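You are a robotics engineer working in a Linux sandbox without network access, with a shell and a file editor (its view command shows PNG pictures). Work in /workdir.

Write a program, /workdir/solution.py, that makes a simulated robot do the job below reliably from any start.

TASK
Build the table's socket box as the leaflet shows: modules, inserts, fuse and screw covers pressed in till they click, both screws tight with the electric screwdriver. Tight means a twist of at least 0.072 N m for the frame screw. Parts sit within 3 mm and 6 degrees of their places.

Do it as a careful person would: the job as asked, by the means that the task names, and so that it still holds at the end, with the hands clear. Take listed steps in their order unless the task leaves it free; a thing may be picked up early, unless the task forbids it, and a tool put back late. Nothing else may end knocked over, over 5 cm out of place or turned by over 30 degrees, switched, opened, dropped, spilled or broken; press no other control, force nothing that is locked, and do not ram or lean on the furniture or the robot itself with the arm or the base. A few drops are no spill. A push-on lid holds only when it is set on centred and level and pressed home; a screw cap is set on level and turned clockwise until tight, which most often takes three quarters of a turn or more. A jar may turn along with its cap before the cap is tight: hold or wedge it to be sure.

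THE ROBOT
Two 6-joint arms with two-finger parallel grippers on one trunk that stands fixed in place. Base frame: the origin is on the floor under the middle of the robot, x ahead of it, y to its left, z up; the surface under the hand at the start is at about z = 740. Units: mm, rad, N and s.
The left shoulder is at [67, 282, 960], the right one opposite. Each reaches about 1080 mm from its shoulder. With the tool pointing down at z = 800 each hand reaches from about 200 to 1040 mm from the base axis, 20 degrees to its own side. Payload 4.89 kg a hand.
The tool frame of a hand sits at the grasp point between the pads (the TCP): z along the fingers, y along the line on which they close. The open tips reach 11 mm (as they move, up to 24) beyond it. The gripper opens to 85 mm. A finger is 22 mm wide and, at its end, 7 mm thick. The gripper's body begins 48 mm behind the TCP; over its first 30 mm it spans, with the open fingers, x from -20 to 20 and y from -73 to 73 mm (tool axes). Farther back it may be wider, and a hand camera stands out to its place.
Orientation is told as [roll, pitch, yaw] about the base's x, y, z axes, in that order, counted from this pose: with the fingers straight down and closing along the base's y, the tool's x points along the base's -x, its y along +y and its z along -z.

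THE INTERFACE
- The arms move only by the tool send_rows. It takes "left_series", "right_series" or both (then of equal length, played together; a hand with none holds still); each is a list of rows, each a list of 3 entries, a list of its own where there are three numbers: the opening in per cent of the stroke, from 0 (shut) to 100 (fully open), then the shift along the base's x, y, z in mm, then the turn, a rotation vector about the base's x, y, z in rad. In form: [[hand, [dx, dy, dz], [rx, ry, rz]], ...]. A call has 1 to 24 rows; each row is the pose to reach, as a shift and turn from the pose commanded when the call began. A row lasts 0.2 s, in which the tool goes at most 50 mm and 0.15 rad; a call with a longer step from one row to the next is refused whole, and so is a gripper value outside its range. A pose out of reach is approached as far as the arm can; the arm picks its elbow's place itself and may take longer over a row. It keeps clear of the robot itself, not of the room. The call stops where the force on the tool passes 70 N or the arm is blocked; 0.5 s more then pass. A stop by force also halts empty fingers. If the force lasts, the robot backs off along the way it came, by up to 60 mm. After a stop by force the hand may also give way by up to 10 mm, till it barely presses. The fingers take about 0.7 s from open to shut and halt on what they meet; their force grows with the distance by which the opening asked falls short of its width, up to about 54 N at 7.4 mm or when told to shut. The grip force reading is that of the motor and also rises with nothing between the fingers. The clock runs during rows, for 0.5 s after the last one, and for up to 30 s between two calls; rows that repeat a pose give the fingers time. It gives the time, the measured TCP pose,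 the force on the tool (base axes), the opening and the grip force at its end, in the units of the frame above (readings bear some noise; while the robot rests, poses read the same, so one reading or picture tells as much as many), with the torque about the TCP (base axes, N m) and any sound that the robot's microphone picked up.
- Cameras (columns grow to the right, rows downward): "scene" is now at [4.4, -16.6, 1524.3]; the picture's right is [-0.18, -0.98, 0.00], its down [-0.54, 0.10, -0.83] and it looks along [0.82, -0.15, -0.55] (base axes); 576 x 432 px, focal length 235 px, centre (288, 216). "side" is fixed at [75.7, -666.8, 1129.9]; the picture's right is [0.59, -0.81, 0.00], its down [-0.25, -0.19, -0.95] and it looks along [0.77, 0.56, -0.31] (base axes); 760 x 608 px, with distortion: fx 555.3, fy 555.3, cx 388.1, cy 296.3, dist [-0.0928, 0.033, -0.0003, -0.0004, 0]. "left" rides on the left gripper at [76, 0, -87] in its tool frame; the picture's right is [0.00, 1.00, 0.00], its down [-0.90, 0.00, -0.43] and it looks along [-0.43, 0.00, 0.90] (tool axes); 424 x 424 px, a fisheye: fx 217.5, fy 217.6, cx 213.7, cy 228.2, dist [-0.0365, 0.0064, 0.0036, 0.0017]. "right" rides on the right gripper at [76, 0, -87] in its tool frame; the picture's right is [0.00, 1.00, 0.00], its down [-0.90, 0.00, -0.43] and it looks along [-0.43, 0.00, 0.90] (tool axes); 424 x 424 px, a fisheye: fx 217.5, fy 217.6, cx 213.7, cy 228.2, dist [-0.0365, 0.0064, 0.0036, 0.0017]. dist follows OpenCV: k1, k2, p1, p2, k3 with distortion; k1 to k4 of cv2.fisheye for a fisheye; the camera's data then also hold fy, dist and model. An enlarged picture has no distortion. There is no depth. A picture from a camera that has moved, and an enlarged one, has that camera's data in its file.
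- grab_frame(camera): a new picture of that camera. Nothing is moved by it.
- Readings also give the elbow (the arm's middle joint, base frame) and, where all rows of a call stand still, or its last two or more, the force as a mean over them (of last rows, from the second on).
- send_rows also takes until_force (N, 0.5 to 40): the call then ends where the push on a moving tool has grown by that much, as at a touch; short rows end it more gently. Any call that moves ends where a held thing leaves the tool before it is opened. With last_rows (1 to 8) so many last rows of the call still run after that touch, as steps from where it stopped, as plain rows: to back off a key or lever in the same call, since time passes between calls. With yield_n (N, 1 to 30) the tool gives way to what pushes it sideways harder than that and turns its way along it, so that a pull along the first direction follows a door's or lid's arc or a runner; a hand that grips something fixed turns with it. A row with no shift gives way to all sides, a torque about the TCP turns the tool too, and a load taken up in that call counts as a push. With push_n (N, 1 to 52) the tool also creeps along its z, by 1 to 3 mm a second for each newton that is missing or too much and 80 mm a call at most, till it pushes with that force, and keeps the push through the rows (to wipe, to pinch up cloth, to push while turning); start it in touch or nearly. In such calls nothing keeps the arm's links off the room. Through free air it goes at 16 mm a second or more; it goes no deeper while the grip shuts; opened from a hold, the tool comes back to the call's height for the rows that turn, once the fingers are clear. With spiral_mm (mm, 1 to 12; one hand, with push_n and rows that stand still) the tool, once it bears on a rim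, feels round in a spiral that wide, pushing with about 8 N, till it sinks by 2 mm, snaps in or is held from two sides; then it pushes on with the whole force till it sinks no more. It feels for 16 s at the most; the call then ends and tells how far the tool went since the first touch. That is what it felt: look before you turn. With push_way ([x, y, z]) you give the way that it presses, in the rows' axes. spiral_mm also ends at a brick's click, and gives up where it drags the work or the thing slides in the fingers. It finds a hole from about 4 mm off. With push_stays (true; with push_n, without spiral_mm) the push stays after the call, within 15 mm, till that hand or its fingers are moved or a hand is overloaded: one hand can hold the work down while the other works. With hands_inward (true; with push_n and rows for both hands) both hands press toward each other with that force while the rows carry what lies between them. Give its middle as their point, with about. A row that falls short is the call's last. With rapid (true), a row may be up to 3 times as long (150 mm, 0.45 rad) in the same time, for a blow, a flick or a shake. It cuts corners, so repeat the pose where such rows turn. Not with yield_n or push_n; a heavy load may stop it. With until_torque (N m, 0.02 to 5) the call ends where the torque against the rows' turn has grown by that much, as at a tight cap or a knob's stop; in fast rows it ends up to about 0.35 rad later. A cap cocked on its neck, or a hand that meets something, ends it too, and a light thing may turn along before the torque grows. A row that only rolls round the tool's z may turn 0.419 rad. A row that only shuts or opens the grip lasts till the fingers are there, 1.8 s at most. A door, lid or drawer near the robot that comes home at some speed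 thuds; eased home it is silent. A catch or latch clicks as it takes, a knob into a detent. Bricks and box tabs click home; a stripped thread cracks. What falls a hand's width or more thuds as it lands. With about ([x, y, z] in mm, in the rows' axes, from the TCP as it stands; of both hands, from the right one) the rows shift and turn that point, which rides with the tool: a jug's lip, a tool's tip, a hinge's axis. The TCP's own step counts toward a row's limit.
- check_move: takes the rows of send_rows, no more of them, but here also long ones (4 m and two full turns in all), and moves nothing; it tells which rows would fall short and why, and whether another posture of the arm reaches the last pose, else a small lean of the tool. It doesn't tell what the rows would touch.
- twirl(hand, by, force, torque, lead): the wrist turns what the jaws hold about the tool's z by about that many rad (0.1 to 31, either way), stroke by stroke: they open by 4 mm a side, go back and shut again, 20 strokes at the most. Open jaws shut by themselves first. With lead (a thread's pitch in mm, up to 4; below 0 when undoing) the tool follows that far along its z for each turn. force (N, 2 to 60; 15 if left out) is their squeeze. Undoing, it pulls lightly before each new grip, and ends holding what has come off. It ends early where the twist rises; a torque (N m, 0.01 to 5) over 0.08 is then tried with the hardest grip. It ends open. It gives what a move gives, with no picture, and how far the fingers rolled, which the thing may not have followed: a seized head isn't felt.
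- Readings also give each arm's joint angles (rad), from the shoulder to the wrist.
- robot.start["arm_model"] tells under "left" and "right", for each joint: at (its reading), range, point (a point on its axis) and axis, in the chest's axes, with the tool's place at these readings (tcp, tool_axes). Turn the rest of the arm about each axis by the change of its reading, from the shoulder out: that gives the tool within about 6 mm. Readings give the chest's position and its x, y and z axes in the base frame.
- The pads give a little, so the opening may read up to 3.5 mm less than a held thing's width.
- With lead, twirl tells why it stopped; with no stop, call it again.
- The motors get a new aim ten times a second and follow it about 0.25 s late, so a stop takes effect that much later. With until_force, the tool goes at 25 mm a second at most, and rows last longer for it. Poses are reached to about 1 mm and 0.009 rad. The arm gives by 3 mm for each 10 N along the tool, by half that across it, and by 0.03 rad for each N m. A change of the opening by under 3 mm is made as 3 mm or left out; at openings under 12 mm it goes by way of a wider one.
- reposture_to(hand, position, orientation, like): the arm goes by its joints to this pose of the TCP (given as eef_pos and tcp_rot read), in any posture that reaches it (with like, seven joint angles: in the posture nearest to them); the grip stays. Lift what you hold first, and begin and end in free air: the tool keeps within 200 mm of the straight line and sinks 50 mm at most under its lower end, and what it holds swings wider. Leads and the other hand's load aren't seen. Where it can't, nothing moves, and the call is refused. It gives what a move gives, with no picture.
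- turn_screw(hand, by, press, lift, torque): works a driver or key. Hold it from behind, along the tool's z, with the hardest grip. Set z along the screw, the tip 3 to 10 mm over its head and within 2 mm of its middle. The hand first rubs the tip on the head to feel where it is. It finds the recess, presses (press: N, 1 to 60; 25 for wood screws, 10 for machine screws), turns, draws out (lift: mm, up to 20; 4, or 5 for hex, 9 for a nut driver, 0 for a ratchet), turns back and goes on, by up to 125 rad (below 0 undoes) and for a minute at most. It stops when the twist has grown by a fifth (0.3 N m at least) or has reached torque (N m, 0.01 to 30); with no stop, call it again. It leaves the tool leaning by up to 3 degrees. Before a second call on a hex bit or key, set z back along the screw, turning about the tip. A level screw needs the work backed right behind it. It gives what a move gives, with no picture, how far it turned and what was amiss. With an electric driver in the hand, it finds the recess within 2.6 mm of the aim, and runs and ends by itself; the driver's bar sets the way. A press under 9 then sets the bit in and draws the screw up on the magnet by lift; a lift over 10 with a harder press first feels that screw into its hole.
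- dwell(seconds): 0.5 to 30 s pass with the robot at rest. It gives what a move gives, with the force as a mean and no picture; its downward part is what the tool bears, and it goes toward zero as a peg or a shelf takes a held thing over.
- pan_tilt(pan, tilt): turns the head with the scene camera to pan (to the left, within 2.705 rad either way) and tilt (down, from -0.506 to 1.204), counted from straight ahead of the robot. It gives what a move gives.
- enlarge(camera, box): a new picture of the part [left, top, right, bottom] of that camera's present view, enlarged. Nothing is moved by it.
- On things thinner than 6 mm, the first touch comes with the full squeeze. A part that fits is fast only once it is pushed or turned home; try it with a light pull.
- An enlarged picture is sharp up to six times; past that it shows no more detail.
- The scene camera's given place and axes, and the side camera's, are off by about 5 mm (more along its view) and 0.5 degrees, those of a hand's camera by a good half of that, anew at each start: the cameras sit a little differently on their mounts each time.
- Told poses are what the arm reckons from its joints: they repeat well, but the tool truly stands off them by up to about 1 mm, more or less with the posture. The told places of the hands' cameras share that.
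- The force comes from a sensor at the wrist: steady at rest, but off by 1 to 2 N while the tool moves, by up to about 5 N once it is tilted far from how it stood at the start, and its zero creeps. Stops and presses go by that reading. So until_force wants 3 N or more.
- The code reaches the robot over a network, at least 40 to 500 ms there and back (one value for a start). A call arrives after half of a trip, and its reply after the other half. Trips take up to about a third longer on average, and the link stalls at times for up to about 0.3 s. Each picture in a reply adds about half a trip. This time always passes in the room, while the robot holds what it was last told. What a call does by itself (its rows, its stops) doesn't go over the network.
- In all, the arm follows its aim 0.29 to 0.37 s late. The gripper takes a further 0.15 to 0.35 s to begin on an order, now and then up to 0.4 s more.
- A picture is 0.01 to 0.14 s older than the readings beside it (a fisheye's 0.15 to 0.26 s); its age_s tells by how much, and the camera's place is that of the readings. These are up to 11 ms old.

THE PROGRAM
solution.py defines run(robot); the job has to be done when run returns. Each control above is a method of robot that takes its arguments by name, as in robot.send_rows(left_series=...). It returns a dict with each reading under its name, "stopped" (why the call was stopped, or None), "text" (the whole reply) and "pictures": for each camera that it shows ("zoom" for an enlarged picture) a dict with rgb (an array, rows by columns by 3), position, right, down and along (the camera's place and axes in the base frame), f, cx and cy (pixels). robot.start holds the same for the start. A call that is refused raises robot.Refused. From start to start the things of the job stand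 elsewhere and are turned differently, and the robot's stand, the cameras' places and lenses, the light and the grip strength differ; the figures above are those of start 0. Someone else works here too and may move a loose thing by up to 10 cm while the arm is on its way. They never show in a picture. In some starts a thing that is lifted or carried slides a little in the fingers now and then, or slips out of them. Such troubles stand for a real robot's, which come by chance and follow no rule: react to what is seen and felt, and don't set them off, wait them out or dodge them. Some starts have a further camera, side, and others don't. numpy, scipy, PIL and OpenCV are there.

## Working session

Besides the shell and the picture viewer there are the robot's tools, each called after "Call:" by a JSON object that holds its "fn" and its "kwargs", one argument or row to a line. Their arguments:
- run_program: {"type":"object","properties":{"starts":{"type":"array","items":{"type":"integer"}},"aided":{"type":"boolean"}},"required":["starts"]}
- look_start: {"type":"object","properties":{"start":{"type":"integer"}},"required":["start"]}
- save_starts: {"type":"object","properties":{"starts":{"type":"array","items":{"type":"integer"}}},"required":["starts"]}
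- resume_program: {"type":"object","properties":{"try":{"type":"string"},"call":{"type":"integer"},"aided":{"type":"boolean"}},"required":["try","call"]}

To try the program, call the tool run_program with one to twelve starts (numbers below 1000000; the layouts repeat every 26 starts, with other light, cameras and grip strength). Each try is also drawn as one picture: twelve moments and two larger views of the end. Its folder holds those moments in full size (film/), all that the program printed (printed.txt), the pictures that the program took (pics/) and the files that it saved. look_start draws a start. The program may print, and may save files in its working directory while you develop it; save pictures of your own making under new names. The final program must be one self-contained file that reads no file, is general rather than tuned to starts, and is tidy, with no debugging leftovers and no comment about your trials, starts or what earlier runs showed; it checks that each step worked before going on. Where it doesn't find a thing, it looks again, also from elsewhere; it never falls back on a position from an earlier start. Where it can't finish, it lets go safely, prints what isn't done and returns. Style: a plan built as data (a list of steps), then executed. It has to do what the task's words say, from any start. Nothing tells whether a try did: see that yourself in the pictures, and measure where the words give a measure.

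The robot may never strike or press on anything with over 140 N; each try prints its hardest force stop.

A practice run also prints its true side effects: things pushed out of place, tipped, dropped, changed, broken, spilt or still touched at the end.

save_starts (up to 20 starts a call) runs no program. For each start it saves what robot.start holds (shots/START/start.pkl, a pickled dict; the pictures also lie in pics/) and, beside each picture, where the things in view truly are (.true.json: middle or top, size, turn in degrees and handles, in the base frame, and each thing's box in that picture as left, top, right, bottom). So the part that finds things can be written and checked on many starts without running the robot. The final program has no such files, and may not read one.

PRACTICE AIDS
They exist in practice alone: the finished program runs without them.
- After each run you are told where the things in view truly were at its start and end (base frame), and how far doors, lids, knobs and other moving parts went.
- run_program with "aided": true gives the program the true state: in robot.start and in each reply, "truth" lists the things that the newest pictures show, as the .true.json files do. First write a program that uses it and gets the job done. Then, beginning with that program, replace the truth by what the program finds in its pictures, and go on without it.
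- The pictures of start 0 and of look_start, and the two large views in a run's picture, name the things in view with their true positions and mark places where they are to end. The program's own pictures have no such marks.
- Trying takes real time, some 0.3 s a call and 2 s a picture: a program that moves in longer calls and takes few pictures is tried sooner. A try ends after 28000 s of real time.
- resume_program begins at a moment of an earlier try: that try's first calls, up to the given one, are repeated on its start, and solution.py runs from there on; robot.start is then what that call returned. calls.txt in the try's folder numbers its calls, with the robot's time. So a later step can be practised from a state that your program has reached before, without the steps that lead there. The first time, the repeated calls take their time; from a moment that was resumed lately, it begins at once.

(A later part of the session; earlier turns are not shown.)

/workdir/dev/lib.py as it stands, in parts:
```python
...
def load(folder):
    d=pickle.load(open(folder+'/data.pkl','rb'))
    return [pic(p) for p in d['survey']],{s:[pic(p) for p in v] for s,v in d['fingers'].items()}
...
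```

Call:
{"fn": "run_program", "kwargs": {
  "starts": [14,15,16,17,18,19,20,21,22,23,24,25],
  "aided": true
}}

```text
start 14: the program ran to its end; ended at 3466 s after 1842 calls; force stops 0; side effects: none; picture: runs/052_start14/film.png
truly, at the start (base frame, mm): socket box housing middle [815.0, -22.0, 760.0], turned 91.0 degrees; power inlet middle [648.0, -281.0, 753.0], turned -176.0 degrees; cable grommet middle [643.0, -394.0, 753.0], turned 153.0 degrees; trim frame middle [731.0, -16.0, 745.0], turned -89.0 degrees; switch module middle [939.0, 121.0, 763.0], turned 86.0 degrees; mains module middle [782.0, 239.0, 762.0], turned 102.0 degrees; mains module middle [878.0, 367.0, 762.0], turned 45.0 degrees; charger module middle [712.0, 442.0, 762.0], turned -115.0 degrees; grey jack carrier middle [853.0, 267.0, 762.0], turned 21.0 degrees; beige jack carrier middle [765.0, 366.0, 762.0], turned -110.0 degrees; blue network insert middle [901.0, -424.0, 747.0], turned 54.0 degrees; yellow network insert middle [879.0, 52.0, 747.0], turned -144.0 degrees; purple video insert middle [948.0, -77.0, 747.0], turned -130.0 degrees; green audio insert middle [880.0, -102.0, 747.0], turned -132.0 degrees; fuse carrier middle [651.0, -158.0, 746.0], turned 29.0 degrees; frame screw middle [642.0, -117.0, 743.0], turned -145.0 degrees
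truly, at the end (base frame, mm): socket box housing middle [815.0, -23.0, 760.0], turned 91.0 degrees; power inlet middle [819.0, -196.0, 767.0], turned -88.0 degrees; cable grommet middle [811.0, 151.0, 767.0], turned 91.0 degrees; trim frame middle [815.0, -22.0, 785.0], turned -89.0 degrees; switch module middle [818.0, -145.0, 771.0], turned 91.0 degrees; mains module middle [817.0, -96.0, 770.0], turned -89.0 degrees; mains module middle [815.0, -47.0, 770.0], turned -88.0 degrees; charger module middle [814.0, 2.0, 770.0], turned 91.0 degrees; grey jack carrier middle [813.0, 51.0, 770.0], turned 91.0 degrees; beige jack carrier middle [812.0, 100.0, 770.0], turned 91.0 degrees; blue network insert middle [813.0, 40.0, 782.0], turned -89.0 degrees; yellow network insert middle [813.0, 61.0, 782.0], turned 91.0 degrees; purple video insert middle [812.0, 89.0, 782.0], turned -89.0 degrees; green audio insert middle [812.0, 110.0, 782.0], turned 91.0 degrees; fuse carrier middle [817.0, -134.0, 784.0], turned 152.0 degrees; frame screw middle [818.0, -178.0, 785.0], turned 109.0 degrees
fit carrier the grey carrier: the blue insert is held the wrong way round
fit carrier the grey carrier: the blue insert is held the wrong way round
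fit carrier the beige carrier: the fingers did not get down to the purple insert
put in the screw 2: the right arm finds no free way
put in the screw 2: the screw 2 is not where it was
tighten the screw 1: the screw 1 does not tighten
tighten the screw 1: the screw 1 does not tighten
ALL DONE

start 15: the program ran to its end; ended at 1915 s after 884 calls; force stops 0; side effects: none; picture: runs/052_start15/film.png
truly, at the start (base frame, mm): socket box housing middle [812.0, 65.0, 760.0], turned 91.0 degrees; power inlet middle [645.0, 38.0, 753.0], turned 109.0 degrees; cable grommet middle [728.0, -328.0, 753.0], turned 150.0 degrees; trim frame middle [731.0, 39.0, 745.0], turned -91.0 degrees; switch module middle [946.0, 483.0, 763.0], turned 102.0 degrees; mains module middle [920.0, 213.0, 762.0], turned -165.0 degrees; mains module middle [921.0, 356.0, 762.0], turned 6.0 degrees; charger module middle [842.0, 387.0, 762.0], turned -12.0 degrees; grey jack carrier middle [731.0, 455.0, 762.0], turned 103.0 degrees; beige jack carrier middle [747.0, 304.0, 762.0], turned 5.0 degrees; blue network insert middle [685.0, -188.0, 747.0], turned 44.0 degrees; yellow network insert middle [931.0, 2.0, 747.0], turned 18.0 degrees; purple video insert middle [902.0, -55.0, 747.0], turned 54.0 degrees; green audio insert middle [732.0, -235.0, 747.0], turned 158.0 degrees; fuse carrier middle [877.0, -379.0, 746.0], turned -52.0 degrees; frame screw middle [867.0, -462.0, 743.0], turned -119.0 degrees
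truly, at the end (base frame, mm): socket box housing middle [809.0, 66.0, 760.0], turned 91.0 degrees; power inlet middle [813.0, -108.0, 767.0], turned -89.0 degrees; cable grommet middle [806.0, 239.0, 767.0], turned 91.0 degrees; trim frame middle [810.0, 65.0, 785.0], turned -89.0 degrees; switch module middle [811.0, -57.0, 771.0], turned 91.0 degrees; mains module middle [811.0, -8.0, 770.0], turned 91.0 degrees; mains module middle [810.0, 41.0, 770.0], turned -89.0 degrees; charger module middle [809.0, 90.0, 770.0], turned -89.0 degrees; grey jack carrier middle [808.0, 139.0, 770.0], turned 91.0 degrees; beige jack carrier middle [807.0, 188.0, 770.0], turned 91.0 degrees; blue network insert middle [808.0, 129.0, 782.0], turned 89.0 degrees; yellow network insert middle [807.0, 150.0, 782.0], turned 90.0 degrees; purple video insert middle [807.0, 178.0, 782.0], turned 91.0 degrees; green audio insert middle [806.0, 199.0, 782.0], turned -91.0 degrees; fuse carrier middle [811.0, -46.0, 784.0], turned -74.0 degrees; frame screw middle [806.0, 221.0, 785.0], turned 75.0 degrees
ALL DONE

start 16: the program ran to its end; ended at 1873 s after 893 calls; force stops 0; side effects: none; picture: runs/052_start16/film.png
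truly, at the start (base frame, mm): socket box housing middle [843.0, -102.0, 760.0], turned -86.0 degrees; power inlet middle [763.0, -486.0, 753.0], turned -158.0 degrees; cable grommet middle [942.0, -210.0, 753.0], turned 34.0 degrees; trim frame middle [716.0, -77.0, 745.0], turned -90.0 degrees; switch module middle [756.0, 157.0, 763.0], turned 3.0 degrees; mains module middle [945.0, 123.0, 762.0], turned -150.0 degrees; mains module middle [1000.0, -73.0, 762.0], turned 65.0 degrees; charger module middle [682.0, 280.0, 762.0], turned -159.0 degrees; grey jack carrier middle [770.0, 313.0, 762.0], turned -140.0 degrees; beige jack carrier middle [845.0, 156.0, 762.0], turned -143.0 degrees; blue network insert middle [653.0, -171.0, 747.0], turned 46.0 degrees; yellow network insert middle [832.0, -562.0, 747.0], turned 144.0 degrees; purple video insert middle [700.0, -288.0, 747.0], turned 148.0 degrees; green audio insert middle [767.0, -389.0, 747.0], turned -81.0 degrees; fuse carrier middle [697.0, -532.0, 746.0], turned 153.0 degrees; frame screw middle [696.0, -452.0, 744.0], turned 159.0 degrees
truly, at the end (base frame, mm): socket box housing middle [843.0, -102.0, 760.0], turned -86.0 degrees; power inlet middle [832.0, 71.0, 767.0], turned 94.0 degrees; cable grommet middle [854.0, -275.0, 767.0], turned -86.0 degrees; trim frame middle [843.0, -102.0, 785.0], turned -86.0 degrees; switch module middle [835.0, 20.0, 771.0], turned -87.0 degrees; mains module middle [838.0, -29.0, 770.0], turned 94.0 degrees; mains module middle [842.0, -78.0, 770.0], turned 94.0 degrees; charger module middle [845.0, -127.0, 770.0], turned 94.0 degrees; grey jack carrier middle [848.0, -175.0, 770.0], turned -87.0 degrees; beige jack carrier middle [851.0, -224.0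, 770.0], turned -86.0 degrees; blue network insert middle [847.0, -165.0, 782.0], turned 93.0 degrees; yellow network insert middle [848.0, -186.0, 782.0], turned -87.0 degrees; purple video insert middle [850.0, -214.0, 782.0], turned 93.0 degrees; green audio insert middle [852.0, -235.0, 782.0], turned -88.0 degrees; fuse carrier middle [836.0, 9.0, 784.0], turned -147.0 degrees; frame screw middle [833.0, 53.0, 785.0], turned 17.0 degrees
fit in the green insert: the green insert is held the wrong way round
fit in the green insert: the right arm finds no free way
ALL DONE

start 17: the program ran to its end; ended at 2830 s after 1310 calls; force stops 0; side effects: none; picture: runs/052_start17/film.png
truly, at the start (base frame, mm): socket box housing middle [830.0, 100.0, 760.0], turned -90.0 degrees; power inlet middle [697.0, -154.0, 753.0], turned -53.0 degrees; cable grommet middle [970.0, 19.0, 753.0], turned 56.0 degrees; trim frame middle [712.0, 193.0, 745.0], turned -104.0 degrees; switch module middle [787.0, 443.0, 763.0], turned 17.0 degrees; mains module middle [949.0, 516.0, 762.0], turned -19.0 degrees; mains module middle [678.0, 517.0, 762.0], turned -98.0 degrees; charger module middle [963.0, 143.0, 762.0], turned -160.0 degrees; grey jack carrier middle [917.0, 367.0, 762.0], turned -40.0 degrees; beige jack carrier middle [939.0, 282.0, 762.0], turned -114.0 degrees; blue network insert middle [757.0, -318.0, 747.0], turned 149.0 degrees; yellow network insert middle [969.0, -296.0, 747.0], turned 165.0 degrees; purple video insert middle [716.0, -56.0, 747.0], turned -87.0 degrees; green audio insert middle [724.0, -270.0, 747.0], turned 54.0 degrees; fuse carrier middle [632.0, -259.0, 746.0], turned 81.0 degrees; frame screw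 middle [998.0, 58.0, 743.0], turned -46.0 degrees
truly, at the end (base frame, mm): socket box housing middle [830.0, 100.0, 760.0], turned -90.0 degrees; power inlet middle [830.0, 274.0, 767.0], turned 90.0 degrees; cable grommet middle [830.0, -74.0, 767.0], turned -90.0 degrees; trim frame middle [830.0, 100.0, 785.0], turned 90.0 degrees; switch module middle [830.0, 223.0, 771.0], turned -90.0 degrees; mains module middle [830.0, 174.0, 770.0], turned -90.0 degrees; mains module middle [830.0, 125.0, 770.0], turned 90.0 degrees; charger module middle [830.0, 76.0, 770.0], turned -90.0 degrees; grey jack carrier middle [830.0, 27.0, 770.0], turned -90.0 degrees; beige jack carrier middle [830.0, -22.0, 770.0], turned -90.0 degrees; blue network insert middle [830.0, 37.0, 782.0], turned -88.0 degrees; yellow network insert middle [830.0, 16.0, 782.0], turned -90.0 degrees; purple video insert middle [830.0, -12.0, 782.0], turned -90.0 degrees; green audio insert middle [830.0, -33.0, 782.0], turned -90.0 degrees; fuse carrier middle [830.0, 212.0, 785.0], turned -150.0 degrees; frame screw middle [830.0, -55.0, 785.0], turned 72.0 degrees
fit carrier the beige carrier: the left arm did not get through (stopped in row 5 (left hand): the held thing left the tool; the commanded pose is now the measured one)
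fit carrier the beige carrier: the purple insert is held the wrong way round
fit in the yellow insert: the right arm did not get through (stopped in row 7 (right hand): the held thing left the tool; the commanded pose is now the measured one)
tighten the screw 1: the screw 1 does not tighten
ALL DONE

start 18: the program ran to its end; ended at 2976 s after 1478 calls; force stops 0; side effects: none; picture: runs/052_start18/film.png
truly, at the start (base frame, mm): socket box housing middle [831.0, 27.0, 760.0], turned -89.0 degrees; power inlet middle [900.0, -47.0, 753.0], turned 119.0 degrees; cable grommet middle [758.0, -413.0, 753.0], turned 166.0 degrees; trim frame middle [730.0, 41.0, 745.0], turned -93.0 degrees; switch module middle [825.0, 383.0, 763.0], turned 78.0 degrees; mains module middle [802.0, 293.0, 762.0], turned -61.0 degrees; mains module middle [689.0, 515.0, 762.0], turned 45.0 degrees; charger module middle [955.0, 123.0, 762.0], turned -166.0 degrees; grey jack carrier middle [666.0, 347.0, 762.0], turned -21.0 degrees; beige jack carrier middle [1002.0, 507.0, 762.0], turned 160.0 degrees; blue network insert middle [711.0, -301.0, 747.0], turned -34.0 degrees; yellow network insert middle [815.0, -427.0, 747.0], turned 174.0 degrees; purple video insert middle [742.0, -182.0, 747.0], turned -107.0 degrees; green audio insert middle [645.0, -246.0, 747.0], turned -39.0 degrees; fuse carrier middle [880.0, -307.0, 746.0], turned -120.0 degrees; screw cover middle [706.0, -254.0, 745.0], turned -10.0 degrees
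truly, at the end (base frame, mm): socket box housing middle [831.0, 27.0, 760.0], turned -90.0 degrees; power inlet middle [830.0, 201.0, 767.0], turned 90.0 degrees; cable grommet middle [832.0, -146.0, 767.0], turned -90.0 degrees; trim frame middle [831.0, 27.0, 785.0], turned -90.0 degrees; switch module middle [830.0, 150.0, 771.0], turned -90.0 degrees; mains module middle [831.0, 52.0, 770.0], turned -89.0 degrees; mains module middle [831.0, 101.0, 770.0], turned -90.0 degrees; charger module middle [831.0, 3.0, 770.0], turned 90.0 degrees; grey jack carrier middle [832.0, -46.0, 770.0], turned -90.0 degrees; beige jack carrier middle [832.0, -95.0, 770.0], turned -90.0 degrees; blue network insert middle [832.0, -36.0, 782.0], turned -89.0 degrees; yellow network insert middle [832.0, -57.0, 782.0], turned -92.0 degrees; purple video insert middle [832.0, -85.0, 782.0], turned -91.0 degrees; green audio insert middle [832.0, -106.0, 782.0], turned -90.0 degrees; fuse carrier middle [830.0, 139.0, 784.0], turned 87.0 degrees; screw cover middle [830.0, 182.0, 797.0], turned -53.0 degrees
fit carrier the beige carrier: the left arm did not get through (stopped in row 16 (left hand): the held thing left the tool; the commanded pose is now the measured one)
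fit in the fuse: the fingers missed the fuse
fit in the fuse: the fingers missed the fuse
put in the screw 1: the screw 1 is not where it was
put in the screw 2: the left arm did not get through (stopped in row 5 (left hand): the held thing left the tool; the commanded pose is now the measured one)
put in the screw 2: the screw 2 can't be brought to its place
ALL DONE

start 19: the program ran to its end; ended at 177 s after 97 calls; force stops 0; side effects: none; picture: runs/052_start19/film.png
truly, at the start (base frame, mm): socket box housing middle [796.0, 80.0, 760.0], turned -90.0 degrees; power inlet middle [939.0, -51.0, 753.0], turned -70.0 degrees; cable grommet middle [885.0, 0.0, 753.0], turned 143.0 degrees; trim frame middle [690.0, 36.0, 745.0], turned -80.0 degrees; switch module middle [923.0, 214.0, 763.0], turned 64.0 degrees; mains module middle [807.0, 350.0, 762.0], turned 39.0 degrees; mains module middle [934.0, 549.0, 762.0], turned -67.0 degrees; charger module middle [834.0, 426.0, 762.0], turned 88.0 degrees; grey jack carrier middle [727.0, 389.0, 762.0], turned 144.0 degrees; beige jack carrier middle [1018.0, 379.0, 762.0], turned 50.0 degrees; blue network insert middle [778.0, -468.0, 747.0], turned 70.0 degrees; yellow network insert middle [680.0, -376.0, 747.0], turned 139.0 degrees; purple video insert middle [775.0, -212.0, 747.0], turned 115.0 degrees; green audio insert middle [704.0, -295.0, 747.0], turned 130.0 degrees; fuse carrier middle [705.0, -247.0, 746.0], turned 79.0 degrees; frame screw middle [634.0, -236.0, 744.0], turned -145.0 degrees
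truly, at the end (base frame, mm): socket box housing middle [796.0, 80.0, 760.0], turned -90.0 degrees; power inlet middle [939.0, -51.0, 753.0], turned -70.0 degrees; cable grommet middle [885.0, 0.0, 753.0], turned 143.0 degrees; trim frame middle [690.0, 36.0, 745.0], turned -80.0 degrees; switch module middle [923.0, 214.0, 763.0], turned 64.0 degrees; mains module middle [807.0, 350.0, 762.0], turned 39.0 degrees; mains module middle [934.0, 549.0, 762.0], turned -67.0 degrees; charger module middle [834.0, 426.0, 762.0], turned 88.0 degrees; grey jack carrier middle [727.0, 389.0, 762.0], turned 144.0 degrees; beige jack carrier middle [1018.0, 379.0, 762.0], turned 50.0 degrees; blue network insert middle [778.0, -468.0, 747.0], turned 70.0 degrees; yellow network insert middle [680.0, -376.0, 747.0], turned 139.0 degrees; purple video insert middle [775.0, -212.0, 747.0], turned 115.0 degrees; green audio insert middle [704.0, -295.0, 747.0], turned 130.0 degrees; fuse carrier middle [705.0, -247.0, 746.0], turned 79.0 degrees; frame screw middle [634.0, -236.0, 744.0], turned -145.0 degrees
choose place the housing: the housing is not in sight
choose place the housing: the right arm finds no free way
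choose place the housing: the housing is not in sight
choose place the housing: the housing is not in sight
FAILED at 0 choose place the housing

start 20: the program ran to its end; ended at 1779 s after 918 calls; force stops 0; side effects: none; picture: runs/052_start20/film.png
truly, at the start (base frame, mm): socket box housing middle [791.0, -4.0, 760.0], turned 91.0 degrees; power inlet middle [888.0, -93.0, 753.0], turned -174.0 degrees; cable grommet middle [624.0, -105.0, 753.0], turned 90.0 degrees; trim frame middle [703.0, -62.0, 745.0], turned -89.0 degrees; switch module middle [797.0, 235.0, 763.0], turned 20.0 degrees; mains module middle [891.0, 35.0, 762.0], turned 124.0 degrees; mains module middle [737.0, 396.0, 762.0], turned -117.0 degrees; charger module middle [710.0, 259.0, 762.0], turned 140.0 degrees; grey jack carrier middle [893.0, 159.0, 762.0], turned -135.0 degrees; beige jack carrier middle [956.0, 365.0, 762.0], turned -161.0 degrees; blue network insert middle [853.0, -528.0, 747.0], turned -45.0 degrees; yellow network insert middle [734.0, -285.0, 747.0], turned -169.0 degrees; purple video insert middle [930.0, -445.0, 747.0], turned 168.0 degrees; green audio insert middle [736.0, -498.0, 747.0], turned -83.0 degrees; fuse carrier middle [860.0, -183.0, 746.0], turned 52.0 degrees; screw cover middle [653.0, -343.0, 745.0], turned -53.0 degrees
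truly, at the end (base frame, mm): socket box housing middle [790.0, -5.0, 760.0], turned 91.0 degrees; power inlet middle [793.0, -178.0, 767.0], turned -89.0 degrees; cable grommet middle [788.0, 169.0, 767.0], turned 91.0 degrees; trim frame middle [790.0, -4.0, 785.0], turned -89.0 degrees; switch module middle [792.0, -127.0, 771.0], turned 91.0 degrees; mains module middle [791.0, -78.0, 770.0], turned 91.0 degrees; mains module middle [791.0, -29.0, 770.0], turned 91.0 degrees; charger module middle [790.0, 20.0, 770.0], turned 91.0 degrees; grey jack carrier middle [789.0, 69.0, 770.0], turned 91.0 degrees; beige jack carrier middle [789.0, 118.0, 770.0], turned 91.0 degrees; blue network insert middle [790.0, 58.0, 782.0], turned -88.0 degrees; yellow network insert middle [789.0, 79.0, 782.0], turned 90.0 degrees; purple video insert middle [789.0, 107.0, 782.0], turned 91.0 degrees; green audio insert middle [789.0, 128.0, 782.0], turned -90.0 degrees; fuse carrier middle [792.0, -116.0, 784.0], turned -160.0 degrees; screw cover middle [788.0, 151.0, 797.0], turned -148.0 degrees
fit carrier the grey carrier: the fingers did not get down to the blue insert
ALL DONE

start 21: the program ran to its end; ended at 1745 s after 800 calls; force stops 0; side effects: none; picture: runs/052_start21/film.png
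truly, at the start (base frame, mm): socket box housing middle [830.0, 100.0, 760.0], turned -90.0 degrees; power inlet middle [721.0, 19.0, 753.0], turned 95.0 degrees; cable grommet middle [917.0, -60.0, 753.0], turned 33.0 degrees; trim frame middle [649.0, 58.0, 745.0], turned 91.0 degrees; switch module middle [816.0, 369.0, 763.0], turned -62.0 degrees; mains module middle [916.0, 255.0, 762.0], turned -101.0 degrees; mains module middle [812.0, 467.0, 762.0], turned 117.0 degrees; charger module middle [660.0, 512.0, 762.0], turned 6.0 degrees; grey jack carrier middle [899.0, 436.0, 762.0], turned -66.0 degrees; beige jack carrier middle [677.0, 415.0, 762.0], turned 8.0 degrees; blue network insert middle [746.0, -166.0, 747.0], turned -123.0 degrees; yellow network insert middle [738.0, 201.0, 747.0], turned -36.0 degrees; purple video insert middle [796.0, -417.0, 747.0], turned -150.0 degrees; green audio insert middle [883.0, -240.0, 747.0], turned 87.0 degrees; fuse carrier middle [791.0, -270.0, 746.0], turned -154.0 degrees; frame screw middle [683.0, -190.0, 744.0], turned 87.0 degrees
truly, at the end (base frame, mm): socket box housing middle [830.0, 100.0, 760.0], turned -90.0 degrees; power inlet middle [830.0, 273.0, 767.0], turned 90.0 degrees; cable grommet middle [831.0, -74.0, 767.0], turned -90.0 degrees; trim frame middle [830.0, 100.0, 785.0], turned 90.0 degrees; switch module middle [830.0, 222.0, 771.0], turned -90.0 degrees; mains module middle [830.0, 173.0, 770.0], turned 90.0 degrees; mains module middle [830.0, 124.0, 770.0], turned 90.0 degrees; charger module middle [830.0, 75.0, 770.0], turned -90.0 degrees; grey jack carrier middle [830.0, 26.0, 770.0], turned -90.0 degrees; beige jack carrier middle [830.0, -23.0, 770.0], turned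 -90.0 degrees; blue network insert middle [830.0, 37.0, 782.0], turned 89.0 degrees; yellow network insert middle [830.0, 16.0, 782.0], turned -91.0 degrees; purple video insert middle [830.0, -12.0, 782.0], turned 90.0 degrees; green audio insert middle [830.0, -33.0, 782.0], turned -90.0 degrees; fuse carrier middle [830.0, 211.0, 785.0], turned 175.0 degrees; frame screw middle [830.0, -55.0, 785.0], turned 85.0 degrees
ALL DONE

start 22: the program ran to its end; ended at 2153 s after 1006 calls; force stops 0; side effects: none; picture: runs/052_start22/film.png
truly, at the start (base frame, mm): socket box housing middle [880.0, 50.0, 760.0], turned -90.0 degrees; power inlet middle [965.0, -113.0, 753.0], turned 168.0 degrees; cable grommet middle [696.0, 9.0, 753.0], turned -170.0 degrees; trim frame middle [764.0, 17.0, 745.0], turned 90.0 degrees; switch module middle [917.0, 472.0, 763.0], turned 134.0 degrees; mains module middle [769.0, 294.0, 762.0], turned -157.0 degrees; mains module middle [955.0, 237.0, 762.0], turned 134.0 degrees; charger module middle [707.0, 379.0, 762.0], turned -134.0 degrees; grey jack carrier middle [768.0, 457.0, 762.0], turned 123.0 degrees; beige jack carrier middle [1081.0, 414.0, 762.0], turned 15.0 degrees; blue network insert middle [903.0, -427.0, 747.0], turned 180.0 degrees; yellow network insert middle [728.0, -225.0, 747.0], turned -97.0 degrees; purple video insert middle [903.0, -370.0, 747.0], turned -165.0 degrees; green audio insert middle [1000.0, -344.0, 747.0], turned 51.0 degrees; fuse carrier middle [945.0, -34.0, 746.0], turned 94.0 degrees; frame screw middle [765.0, -291.0, 743.0], turned -157.0 degrees
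truly, at the end (base frame, mm): socket box housing middle [879.0, 328.0, 760.0], turned -96.0 degrees; power inlet middle [897.0, 501.0, 767.0], turned 84.0 degrees; cable grommet middle [861.0, 156.0, 767.0], turned -96.0 degrees; trim frame middle [879.0, 329.0, 785.0], turned -96.0 degrees; switch module middle [891.0, 450.0, 772.0], turned -96.0 degrees; mains module middle [886.0, 401.0, 770.0], turned 84.0 degrees; mains module middle [881.0, 353.0, 770.0], turned 84.0 degrees; charger module middle [876.0, 304.0, 770.0], turned -96.0 degrees; grey jack carrier middle [871.0, 255.0, 770.0], turned -96.0 degrees; beige jack carrier middle [866.0, 207.0, 770.0], turned -96.0 degrees; blue network insert middle [873.0, 266.0, 782.0], turned -96.0 degrees; yellow network insert middle [870.0, 245.0, 782.0], turned -97.0 degrees; purple video insert middle [867.0, 217.0, 782.0], turned -96.0 degrees; green audio insert middle [865.0, 196.0, 782.0], turned -96.0 degrees; fuse carrier middle [890.0, 439.0, 784.0], turned 178.0 degrees; frame screw middle [895.0, 483.0, 789.0], turned 120.0 degrees
fit in the fuse: the fuse can't be brought to its place
put in the screw 2: the right arm finds no free way
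tighten the screw 1: no arm gets both to the driver and to the screws
tighten the screw 1: no arm gets both to the driver and to the screws
tighten the screw 1: no arm gets both to the driver and to the screws
tighten the screw 1: no arm gets both to the driver and to the screws
FAILED at 17 tighten the screw 1

start 23: the program ran to its end; ended at 1723 s after 831 calls; force stops 0; side effects: none; picture: runs/052_start23/film.png
truly, at the start (base frame, mm): socket box housing middle [805.0, 134.0, 760.0], turned -82.0 degrees; power inlet middle [809.0, -388.0, 753.0], turned 102.0 degrees; cable grommet middle [636.0, -95.0, 753.0], turned -40.0 degrees; trim frame middle [710.0, 100.0, 745.0], turned -90.0 degrees; switch module middle [859.0, 493.0, 763.0], turned -50.0 degrees; mains module middle [640.0, 358.0, 762.0], turned -171.0 degrees; mains module middle [889.0, 382.0, 762.0], turned -172.0 degrees; charger module middle [916.0, 163.0, 762.0], turned 49.0 degrees; grey jack carrier middle [643.0, 453.0, 762.0], turned -156.0 degrees; beige jack carrier middle [679.0, 572.0, 762.0], turned 108.0 degrees; blue network insert middle [682.0, -337.0, 747.0], turned -52.0 degrees; yellow network insert middle [894.0, 32.0, 747.0], turned 108.0 degrees; purple video insert middle [712.0, -262.0, 747.0], turned 60.0 degrees; green audio insert middle [662.0, -166.0, 747.0], turned -110.0 degrees; fuse carrier middle [957.0, -9.0, 746.0], turned -160.0 degrees; frame screw middle [657.0, 95.0, 744.0], turned 2.0 degrees
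truly, at the end (base frame, mm): socket box housing middle [806.0, 134.0, 760.0], turned -82.0 degrees; power inlet middle [782.0, 306.0, 767.0], turned 98.0 degrees; cable grommet middle [829.0, -38.0, 767.0], turned -82.0 degrees; trim frame middle [805.0, 134.0, 785.0], turned 98.0 degrees; switch module middle [789.0, 255.0, 771.0], turned -82.0 degrees; mains module middle [796.0, 206.0, 770.0], turned 98.0 degrees; mains module middle [802.0, 158.0, 770.0], turned 98.0 degrees; charger module middle [809.0, 109.0, 770.0], turned -82.0 degrees; grey jack carrier middle [816.0, 61.0, 770.0], turned -82.0 degrees; beige jack carrier middle [822.0, 12.0, 770.0], turned -82.0 degrees; blue network insert middle [814.0, 71.0, 782.0], turned -84.0 degrees; yellow network insert middle [817.0, 50.0, 782.0], turned -83.0 degrees; purple video insert middle [821.0, 23.0, 782.0], turned -82.0 degrees; green audio insert middle [824.0, 2.0, 782.0], turned -83.0 degrees; fuse carrier middle [791.0, 244.0, 784.0], turned -138.0 degrees; frame screw middle [826.0, -20.0, 785.0], turned 114.0 degrees
ALL DONE

start 24: the program ran to its end; ended at 521 s after 229 calls; force stops 0; side effects: none; picture: runs/052_start24/film.png
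truly, at the start (base frame, mm): socket box housing middle [826.0, 80.0, 760.0], turned -88.0 degrees; power inlet middle [836.0, -399.0, 753.0], turned -37.0 degrees; cable grommet middle [944.0, -47.0, 753.0], turned -149.0 degrees; trim frame middle [721.0, 146.0, 745.0], turned -81.0 degrees; switch module middle [908.0, 436.0, 763.0], turned 11.0 degrees; mains module middle [696.0, 431.0, 762.0], turned 8.0 degrees; mains module middle [928.0, 162.0, 762.0], turned 57.0 degrees; charger module middle [797.0, 445.0, 762.0], turned -110.0 degrees; grey jack carrier middle [909.0, 304.0, 762.0], turned -92.0 degrees; beige jack carrier middle [944.0, 369.0, 762.0], turned 176.0 degrees; blue network insert middle [724.0, -392.0, 747.0], turned 82.0 degrees; yellow network insert middle [912.0, -283.0, 747.0], turned 12.0 degrees; purple video insert middle [640.0, -114.0, 747.0], turned -165.0 degrees; green audio insert middle [707.0, -232.0, 747.0], turned -34.0 degrees; fuse carrier middle [742.0, -71.0, 746.0], turned -51.0 degrees; frame screw middle [643.0, -35.0, 743.0], turned -128.0 degrees
truly, at the end (base frame, mm): socket box housing middle [826.0, 80.0, 760.0], turned -88.0 degrees; power inlet middle [820.0, 253.0, 767.0], turned 93.0 degrees; cable grommet middle [1050.0, -100.0, 753.0], turned -141.0 degrees; trim frame middle [721.0, 146.0, 745.0], turned -81.0 degrees; switch module middle [908.0, 436.0, 763.0], turned 11.0 degrees; mains module middle [696.0, 431.0, 762.0], turned 8.0 degrees; mains module middle [928.0, 162.0, 762.0], turned 57.0 degrees; charger module middle [797.0, 445.0, 762.0], turned -110.0 degrees; grey jack carrier middle [909.0, 304.0, 762.0], turned -92.0 degrees; beige jack carrier middle [944.0, 369.0, 762.0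], turned 176.0 degrees; blue network insert middle [724.0, -392.0, 747.0], turned 82.0 degrees; yellow network insert middle [912.0, -283.0, 747.0], turned 12.0 degrees; purple video insert middle [640.0, -114.0, 747.0], turned -165.0 degrees; green audio insert middle [707.0, -232.0, 747.0], turned -34.0 degrees; fuse carrier middle [742.0, -71.0, 746.0], turned -51.0 degrees; frame screw middle [643.0, -35.0, 743.0], turned -128.0 degrees
fit in the grommet: the grommet is not where it was
fit in the grommet: no hand gets at the grommet
fit in the grommet: the right arm finds no free way
fit in the grommet: the right arm finds no free way
FAILED at 2 fit in the grommet

start 25: the program ran to its end; ended at 2197 s after 989 calls; force stops 0; side effects: none; picture: runs/052_start25/film.png
truly, at the start (base frame, mm): socket box housing middle [884.0, -76.0, 760.0], turned -93.0 degrees; power inlet middle [717.0, -25.0, 753.0], turned 130.0 degrees; cable grommet middle [811.0, -430.0, 753.0], turned -57.0 degrees; trim frame middle [789.0, -30.0, 745.0], turned -87.0 degrees; switch module middle [974.0, 291.0, 763.0], turned 116.0 degrees; mains module middle [774.0, 206.0, 762.0], turned -27.0 degrees; mains module middle [877.0, 321.0, 762.0], turned -72.0 degrees; charger module middle [875.0, 183.0, 762.0], turned 156.0 degrees; grey jack carrier middle [717.0, 379.0, 762.0], turned -66.0 degrees; beige jack carrier middle [984.0, -136.0, 762.0], turned -132.0 degrees; blue network insert middle [743.0, -284.0, 747.0], turned 70.0 degrees; yellow network insert middle [935.0, -357.0, 747.0], turned -64.0 degrees; purple video insert middle [682.0, -80.0, 747.0], turned -102.0 degrees; green audio insert middle [707.0, -577.0, 747.0],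 turned 72.0 degrees; fuse carrier middle [889.0, -466.0, 746.0], turned 171.0 degrees; frame screw middle [711.0, -137.0, 744.0], turned 149.0 degrees
truly, at the end (base frame, mm): socket box housing middle [883.0, -75.0, 760.0], turned -94.0 degrees; power inlet middle [893.0, 99.0, 767.0], turned 86.0 degrees; cable grommet middle [873.0, -248.0, 767.0], turned -92.0 degrees; trim frame middle [884.0, -75.0, 785.0], turned 86.0 degrees; switch module middle [891.0, 48.0, 772.0], turned -94.0 degrees; mains module middle [888.0, -1.0, 770.0], turned -94.0 degrees; mains module middle [885.0, -50.0, 770.0], turned -94.0 degrees; charger module middle [882.0, -99.0, 770.0], turned 87.0 degrees; grey jack carrier middle [878.0, -148.0, 770.0], turned -94.0 degrees; beige jack carrier middle [875.0, -197.0, 770.0], turned -94.0 degrees; blue network insert middle [879.0, -137.0, 782.0], turned 86.0 degrees; yellow network insert middle [878.0, -158.0, 782.0], turned -94.0 degrees; purple video insert middle [876.0, -186.0, 782.0], turned 86.0 degrees; green audio insert middle [875.0, -207.0, 782.0], turned -93.0 degrees; fuse carrier middle [890.0, 37.0, 784.0], turned -178.0 degrees; frame screw middle [893.0, 80.0, 785.0], turned 81.0 degrees
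fit in the charger: the left arm did not get through (stopped in row 4 (left hand): the held thing left the tool; the commanded pose is now the measured one)
fit in the green insert: the green insert is held the wrong way round
ALL DONE
```

```bash
cd /workdir; for s in 19 24; do echo == $s; grep -v '^      ' runs/052_start$s/trace.txt | cut -c1-170 | tail -45; done; ls runs/052_start19 runs/052_start19/pics | head -80 | tr '\n' ' '
```

```text
== 19
found housing 0.00 False
found switch 0.59 [725. 389. 762.]
found grey carrier 0.00 False
found inlet 0.00 False
found grommet 0.00 False
found housing 0.00 False
found grey carrier 0.00 False
found grommet 0.00 False
found housing 0.00 False
found grey carrier 0.00 False
found grommet 0.00 False
ck 97 end
== 24
  #0 inspect housing 0.81 lead 5.0 [ 1. -0. -1.] true-est [-0.   0.5  1. ] tilt 0/0
ck 34 1 fit in the inlet
  #1 inspect inlet 0.88 lead 3.0 [ 1.7  0.1 -0.6] true-est [-0.6 -0.3  0.6] tilt 0/0
inlet: r w17 0>0 c1.7 via [ 718. -152.] z1
  #2 confirm inlet 0.88 [-0.1  0.3 -0.6]
  take: touched None floor 15.2 force [-0.  0.  0.]
  take: width 16.8 force [-0.  0.  0.] seat [0.  0.1 0.3]
  #3 held 0.86 [ 0.1 -0.1  0.2] 0.0 true-est [0.1 0.6 1. ] tilt 1/0
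  set down True -0.7
  #4 inspect inlet 0.89 lead 5.0 [ 0.2  0.1 -0.8] true-est [-0.2  0.3  0.8] tilt 0/0
inlet: l w17 0>0 c0.2
  #5 confirm inlet 0.78 [-0.1 -0.6 -1.4]
  take: touched None floor 14.3 force [0. 0. 0.]
  take: width 16.8 force [0. 0. 0.] seat [0.1 0.1 0. ]
  #6 held 0.91 [ 0.  -0.1 -0. ] 0.0 true-est [-0.4  0.6  1.5] tilt 1/0
  #7 confirm housing 0.89 [-0.6 -0.1 -0.5]
  line up [0.33 0.42 0.02] 0.006
  in: touched True sunk 2.4 of 14.4 force [-0.  0. -0.] 
  push 0: sunk 15.5 moved [ -0.1   0.4 -13.1]  
  press left lean 0: first -0.1, at 20 N -0.1 [-5.  1. 20.] 
ck 82 2 fit in the grommet
  #8 inspect grommet 0.96 lead 7.1 [ 2.1 -1.2 -1.1] true-est [0.  1.5 1.1] tilt 0/0
grommet: r w30 -15>-15 c0.8
  #9 confirm grommet 0.08 [-0.   1.6 -0. ]
found grommet 0.90 [1014.  -87.  753.]
  #10 inspect grommet 0.93 lead 7.9 [ 2.9 -0.2  0.3] true-est [-0.5 -0.1 -0.3] tilt 0/0
  #11 round grommet 0.91 lead 4.8 [ 3.2 -0.3 -1.8] true-est [-0.8 -0.   1.8] tilt 0/1
shove grommet right [29. -8.  0.] cost -2.63
  #15 inspect grommet 0.87 lead 7.2 [-0.2  1.7 -0.5] true-est [0.3 0.5 0.5] tilt 0/0
  #16 round grommet 0.89 lead 5.7 [ 0.1  1.7 -0.7] true-est [-0.   0.4  0.7] tilt 0/0
shove grommet right [  5. -19.   0.] cost -2.05
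  #20 inspect grommet 0.64 lead 1.9 [-3.9 15.1 -1. ] true-est [ 2.5 -2.2  1. ] tilt 0/0
  #21 round grommet 0.89 lead 5.8 [-1.8 12.9 -0.9] true-est [0.3 0.1 0.9] tilt 0/0
ck 229 end
runs/052_start19: calls.txt ck97.pkl film film.png pics printed.txt solution.py trace.txt  runs/052_start19/pics: 000_left.json 000_left.png 000_right.json 000_right.png 000_scene.json 000_scene.png 000_side.json 000_side.png 006_zoom.json 006_zoom.png 007_zoom.json 007_zoom.png 009_zoom.json 009_zoom.png 011_zoom.json 011_zoom.png 014_zoom.json 014_zoom.png 016_zoom.json 016_zoom.png 018_zoom.json 018_zoom.png 022_zoom.json 022_zoom.png 023_zoom.json 023_zoom.png 026_zoom.json 026_zoom.png 028_zoom.json 028_zoom.png 030_zoom.json 030_zoom.png 033_zoom.json 033_zoom.png 035_zoom.json 035_zoom.png 042_zoom.json 042_zoom.png 044_zoom.json 044_zoom.png 046_zoom.json 046_zoom.png 051_zoom.json 051_zoom.png 054_zoom.json 054_zoom.png 056_zoom.json 056_zoom.png 058_zoom.json 058_zoom.png 061_zoom.json 061_zoom.png 063_zoom.json 063_zoom.png 067_zoom.json 067_zoom.png 069_zoom.json 069_zoom.png 072_zoom.json 072_zoom.png 074_zoom.json 074_zoom.png 077_zoom.json 077_zoom.png 079_zoom.json 079_zoom.png 086_zoom.json 086_zoom.png 088_zoom.json 
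```

View /workdir/runs/052_start19/film.png

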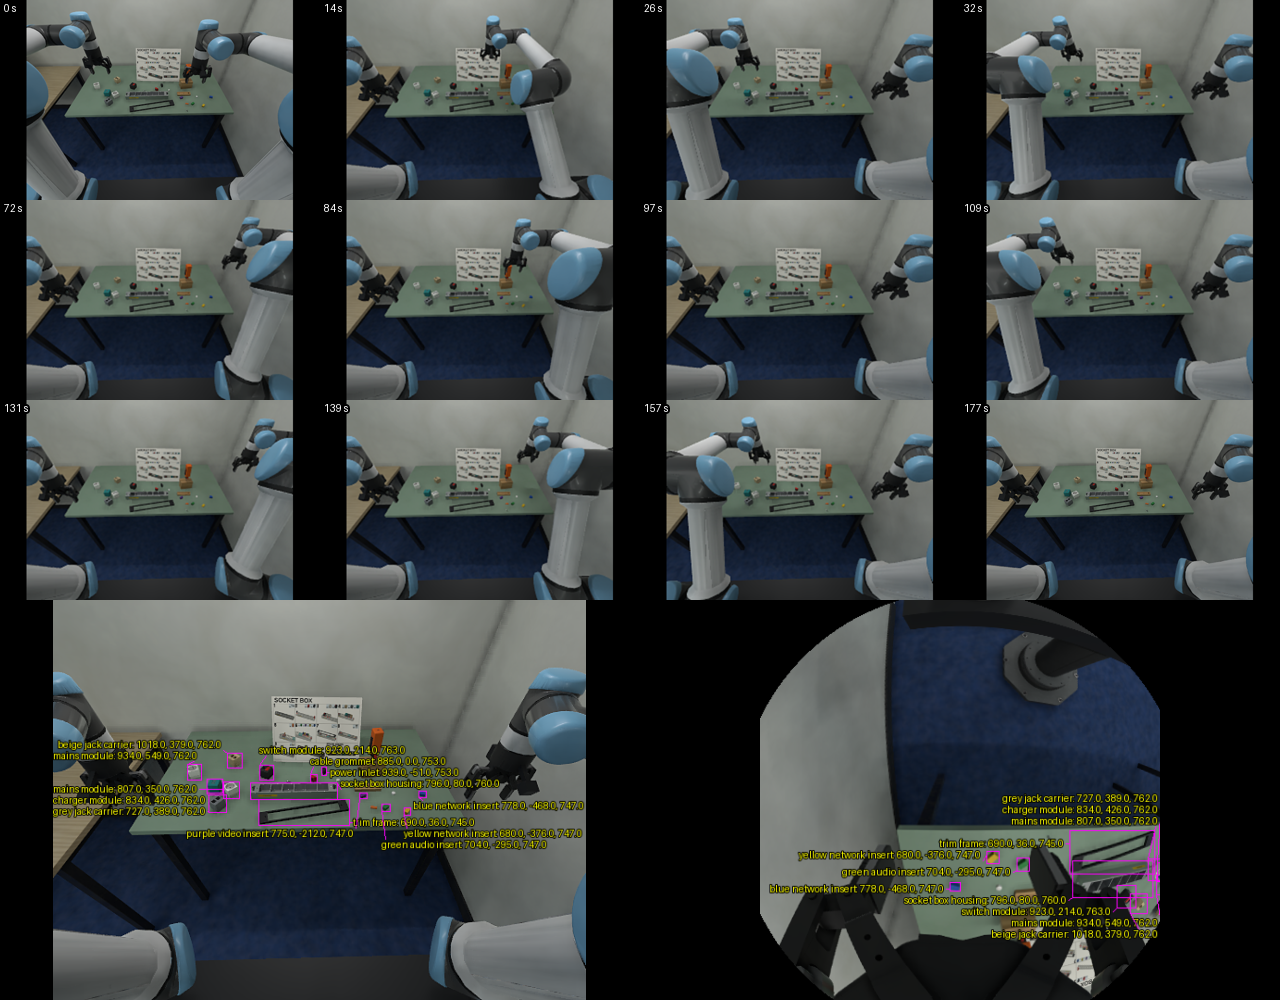

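```bash
cd /workdir; cat dev/off.py; cat dev/sim.py; python3 - <<'EOF'
import pickle, numpy as np
st=pickle.load(open('/workdir/runs/052_start19/ck97.pkl','rb'))
for k,(b,s) in st['things'].items(): print(k,b,None if s is None else (s[:3,3].round(), round(np.degrees(np.arctan2(s[1,0],s[0,0])))))
EOF
head -45 runs/052_start19/calls.txt | cut -c1-110
```

```text
exec(open('/workdir/dev/lib.py').read())
class R0:
    start={}; Refused=RuntimeError
def bench_at(run,n):
    return restore(R0(),run,n)
def top_plot(b,extra=(),out='/workdir/pics/m.png',k=0.8):
    im=np.dstack([b.top.on_table*90+40]*3).astype('u1'); im=cv2.resize(im,None,fx=2*k,fy=2*k)
    def px(p): return np.int32((p[...,:2]-TopView.ORIGIN)[...,::-1]*k)
    for c in b.boxes().corners(): cv2.polylines(im,[cv2.convexHull(px(c))],True,(255,255,255),1)
    for bx in extra:
        for c in bx.corners(): cv2.polylines(im,[cv2.convexHull(px(c))],True,(0,0,255),1)
    cv2.imwrite(out,im[::-1,::-1])
exec(open('/workdir/dev/lib.py').read())
class FakeArm:
    def __init__(s,side): s.side=side; s.held=None
def offline(s,redo=False):
    b=Bench.__new__(Bench); b.things={n:Thing(n) for n in THINGS}; S=survey_of(s); b._overview=lambda o:S
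    f=f'/workdir/dev/bench{s}.pkl'
    if redo or not os.path.exists(f):
        b.survey(); pickle.dump({n:t.place for n,t in b.things.items()},open(f,'wb'))
    b.top=TopView(S,Boxes())
    for n,P in pickle.load(open(f,'rb')).items(): b[n].put(P,b['stand'] if n=='driver' else None)
    T=[true_pose(t) for t in truths(s)]
    for n,Q in T:
        if n in('housing','fuse') or 'insert' in n:
            if (b[n].place[:3,:3]@Q[:3,:3].T)[0,0]<0: b[n].put(b[n].place@pose(axes=turn(math.pi*Z) if n=="housing" else END_FOR_END))
    return b
if __name__=='__main__':
  for s in map(int,sys.argv[1:]):
    b=offline(s); out=[]; t0=time.time()
    for n,base,seat in [(st.thing,st.base,st.seat) for st in PLAN if st.base]:
        t=b[n]; k=t.kind; goal=shifted(b[base].place@seat,(k.sink-k.guided)*Z); txt=[]
        try:
            for i in range(4):
                m=plan_move(b,t,goal); txt.append(describe(m).split(' via')[0]); t.put(m.target)
                if m.arrives: break
        except Trouble as e: txt.append('NONE')
        t.base,t.seat=b[base],seat; out.append(n[:4]+': '+', '.join(txt))
    print(s,round(time.time()-t0),' | '.join(out),flush=True)
leaflet None (array([771., 104., 765.]), -90)
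stand None (array([ 935., -272.,  776.]), -82)
driver stand (array([  0.,  -0., -30.]), 0)
housing None None
frame None (array([689.,  37., 744.]), -80)
block None (array([ 823., -240.,  748.]), -90)
switch None (array([726., 390., 761.]), 144)
mains 1 None (array([932., 550., 760.]), 113)
mains 2 None (array([806., 351., 761.]), 129)
charger None (array([833., 427., 760.]), -92)
grey carrier None None
beige carrier None (array([1017.,  380.,  760.]), 50)
inlet None (array([1056.,  -80.,  753.]), 172)
grommet None None
fuse None (array([ 704., -249.,  745.]), -101)
blue insert None (array([ 778., -469.,  747.]), -50)
yellow insert None (array([ 680., -376.,  747.]), 148)
purple insert None (array([ 775., -213.,  747.]), -141)
green insert None (array([ 703., -295.,  748.]), 68)
cover 1 None (array([ 787., -348.,  745.]), -2)
cover 2 None (array([ 879., -115.,  745.]), 11)
screw 1 None (array([ 633., -237.,  744.]), 31)
screw 2 None (array([1006., -218.,  744.]), 59)
1 1.2 s send_rows
2 2.3 s send_rows
3 4.5 s send_rows
4 7.2 s send_rows
5 7.3 s enlarge
6 7.7 s enlarge
7 9.6 s send_rows
8 9.7 s enlarge
9 11.8 s send_rows
10 11.9 s enlarge
11 13.7 s send_rows
12 13.8 s enlarge
13 15.7 s send_rows
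14 15.8 s enlarge
15 17.9 s send_rows
16 18.0 s enlarge
17 21.2 s send_rows
18 23.7 s send_rows
19 23.8 s enlarge
20 24.3 s enlarge
21 26.3 s send_rows
22 26.4 s enlarge
23 28.4 s send_rows
24 28.4 s enlarge
25 30.2 s send_rows
26 30.3 s enlarge
27 32.2 s send_rows
28 32.3 s enlarge
29 34.3 s send_rows
30 34.4 s enlarge
31 65.5 s send_rows
32 66.7 s send_rows
33 69.8 s send_rows
34 72.4 s send_rows
35 72.5 s enlarge
36 74.4 s send_rows
37 74.5 s enlarge
38 76.5 s send_rows
39 76.6 s enlarge
40 78.3 s send_rows
41 79.5 s send_rows
42 82.3 s send_rows
43 82.4 s enlarge
44 84.4 s send_rows
45 84.5 s enlarge
```

```bash
cd /workdir; cat runs/052_start19/pics/007_zoom.json | cut -c1-700; echo; cat dev/lib.py | head -70; cat dev/t34.py | head -40
```

```text
{"position": [693.8, -520.4, 1121.4], "right": [0.0024, 1.0, 0.0014], "down": [0.9041, -0.0028, 0.4274], "along": [0.4274, 0.0001, -0.9041], "f": 347.1, "cx": 215.2, "cy": 410.5, "age_s": 0.226}

import glob,pickle,sys,json,os,time
exec('\n'.join(open(f).read() for f in sorted(glob.glob('/workdir/src/*.py'))))
np.set_printoptions(suppress=True,precision=2,linewidth=170)
def pic(d): return Picture(d['rgb'],d['place'],d['f'],d['centre'],d['tool'],d['opening'])
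def load(folder):
    d=pickle.load(open(folder+'/data.pkl','rb'))
    return [pic(p) for p in d['survey']],{s:[pic(p) for p in v] for s,v in d['fingers'].items()}
def sheet(ims,cols,out='/workdir/pics/m.png',size=None,rot=False,labels=None):
    ims=[np.ascontiguousarray(i[::-1,::-1] if rot else i) for i in ims]
    if size: ims=[cv2.resize(i,(size,int(size*i.shape[0]/i.shape[1])),interpolation=cv2.INTER_AREA if size<i.shape[1] else cv2.INTER_CUBIC) for i in ims]
    H=max(i.shape[0] for i in ims);W=max(i.shape[1] for i in ims)
    M=np.zeros(((len(ims)+cols-1)//cols*H,cols*W,3),np.uint8)
    for k,im in enumerate(ims):
        if labels: im=im.copy(); cv2.putText(im,str(labels[k]),(3,12),0,0.4,(255,255,0),1)
        M[k//cols*H:k//cols*H+im.shape[0],k%cols*W:k%cols*W+im.shape[1]]=im
    cv2.imwrite(out,M[:,:,::-1])
def truths(s):
    T={}
    for f in glob.glob(f'/workdir/shots/{s}/pics/*.true.json'):
        for t in json.load(open(f))['things']: T[(t['name'],tuple(t['centre']))]=t
    return list(T.values())
def draw(view,shape,place,im=None,k=2,col=(255,255,0),gamma=1):
    if im is None: im=cv2.resize((255*(view.picture.rgb/255.)**gamma).astype('u1'),None,fx=k,fy=k,interpolation=cv2.INTER_CUBIC)
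    pts,ac,w=view.outline(shape,place)
    for p,ww in zip(view.picture.project(pts),w):
        cv2.circle(im,tuple(np.round(((p+.5)*k-.5)*8).astype(int)),6,col if ww>0.5 else (0,255,255),-1,cv2.LINE_AA,3)
    return im
NAMES={'socket':'housing','power':'inlet','cable':'grommet','trim':'frame','switch':'switch','mains':'mains','charger':'charger','grey':'grey carrier','beige':'beige carrier','blue':'blue insert','yellow':'yellow insert','purple':'purple insert','green':'green insert','fuse':'fuse','frame':'screw','screw':'cover'}
def true_pose(t):
    name=NAMES[t['name'].split()[0]]; k=KINDS[name]; yaw=math.radians(t['yaw'])+(math.pi if t['tilt']>45 else 0)
    R=turn(yaw*Z)@k.rests[0]
    return name,pose([*t['centre'][:2],TABLE+k.height(k.rests[0])],R)
def fix_of(p):
    q=Picture(p.rgb,inverse(p.tool)@p.place,p.f,p.centre,pose(),p.opening)
    v=View(q); v.blockers=Boxes(); S=[(v,finger_shape())]
    g=search(S,[pose()],grid([X,Y,Z],9,0.9),0.9)
    g,sup=fit(S,g,firmness(Z,3,0.004,3,0.004),expected=pose())
    return inverse(q.place)@inverse(g)@q.place,sup
def survey_of(s):
    f=f'/workdir/dev/survey{s}.pkl'
    if not os.path.exists(f):
        S,F=load(f'/workdir/runs/013_start{s}')
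        for i,side in enumerate(SIDES):
            fix,sup=fix_of(F[side][0]); print(s,side,fix[:3,3],round(sup,2))
            for p in S[6*i:6*i+6]: p.place=p.place@fix
        pickle.dump([dict(rgb=p.rgb,place=p.place,f=p.f,centre=p.centre,tool=p.tool,opening=p.opening) for p in S],open(f,'wb'))
    S=[pic(d) for d in pickle.load(open(f,'rb'))]
    for i in (0,6):
        w=np.median(np.vstack([p.rgb[120:300:4,120:300:4].reshape(-1,3) for p in S[i:i+6]]),0)+3
        for p in S[i:i+6]: p.table=w
    return S
def closeups(folder):
    places,out=pickle.load(open(folder+'/data.pkl','rb'))
    return places,[(n,side,Picture(**d)) for n,side,d in out]
def kind_of(n): return KINDS[n.rstrip(' 12')]
def others_of(places,*names): return sum((kind_of(n).shape.boxes.moved(P) for n,P in places.items() if n not in names and P is not None),Boxes())
def replay(run,n):
    d=pickle.load(open((glob.glob(f'/workdir/runs/{run}') or glob.glob(f'/workdir/runs/{run}*'))[-1]+f'/d{n:03d}.pkl','rb'))
    v=View(Picture(**d['picture'])); v.blockers=Boxes(*d['blockers']); s=Shape(1); s.edges,s.spots,s.colours,s.boxes=d['edges'].astype(float),d['spots'].astype(float),d['colours'],Boxes(*d['boxes'])
    return v,s,d['guess'],d['place'],d['label']
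def rests_data():
    out=[]
    for f in sorted(glob.glob('/workdir/runs/04[6-9]*/rests.pkl')):
        for name,k,place,views,tr in pickle.load(open(f,'rb')):
            vs=[]
            for d in views:
                v=View(Picture(**d['picture'])); v.blockers=Boxes(*d['blockers']); vs.append(v)
            out.append((name,k,place,vs,tr))
    return out
def crop(v,place,r=22,size=200):
exec(open('/workdir/dev/lib.py').read())
import re
def rp(run,n):
    d=pickle.load(open(f'runs/{run}/d{n:03d}.pkl','rb'))
    v=View(Picture(**d['picture'])); v.blockers=Boxes(*d['blockers']); s=Shape(1); s.edges,s.spots,s.colours,s.boxes=d['edges'].astype(float),d['spots'].astype(float),d['colours'],Boxes(*d['boxes'])
    return v,s,d['guess'],d['place'],d['label']
if __name__=='__main__':
    ims=[]
    for run,n in [('047_start2',45),('047_start3',36),('047_start3',63),('047_start3',108),('047_start11',28),('047_start11',86),('047_start10',65),('047_start10',44)]:
        v,s,g,p,l=rp(run,n)
        im=draw(v,s,g,k=2,col=(255,0,0),gamma=0.75); im=draw(v,s,p,im,k=2)
        c=np.int32(v.picture.project(g[:3,3])*2); r=200
        im=cv2.copyMakeBorder(im,r,r,r,r,0)[c[1]:c[1]+2*r,c[0]:c[0]+2*r]
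        ims.append(im)
    sheet(ims,4,rot=True)
```

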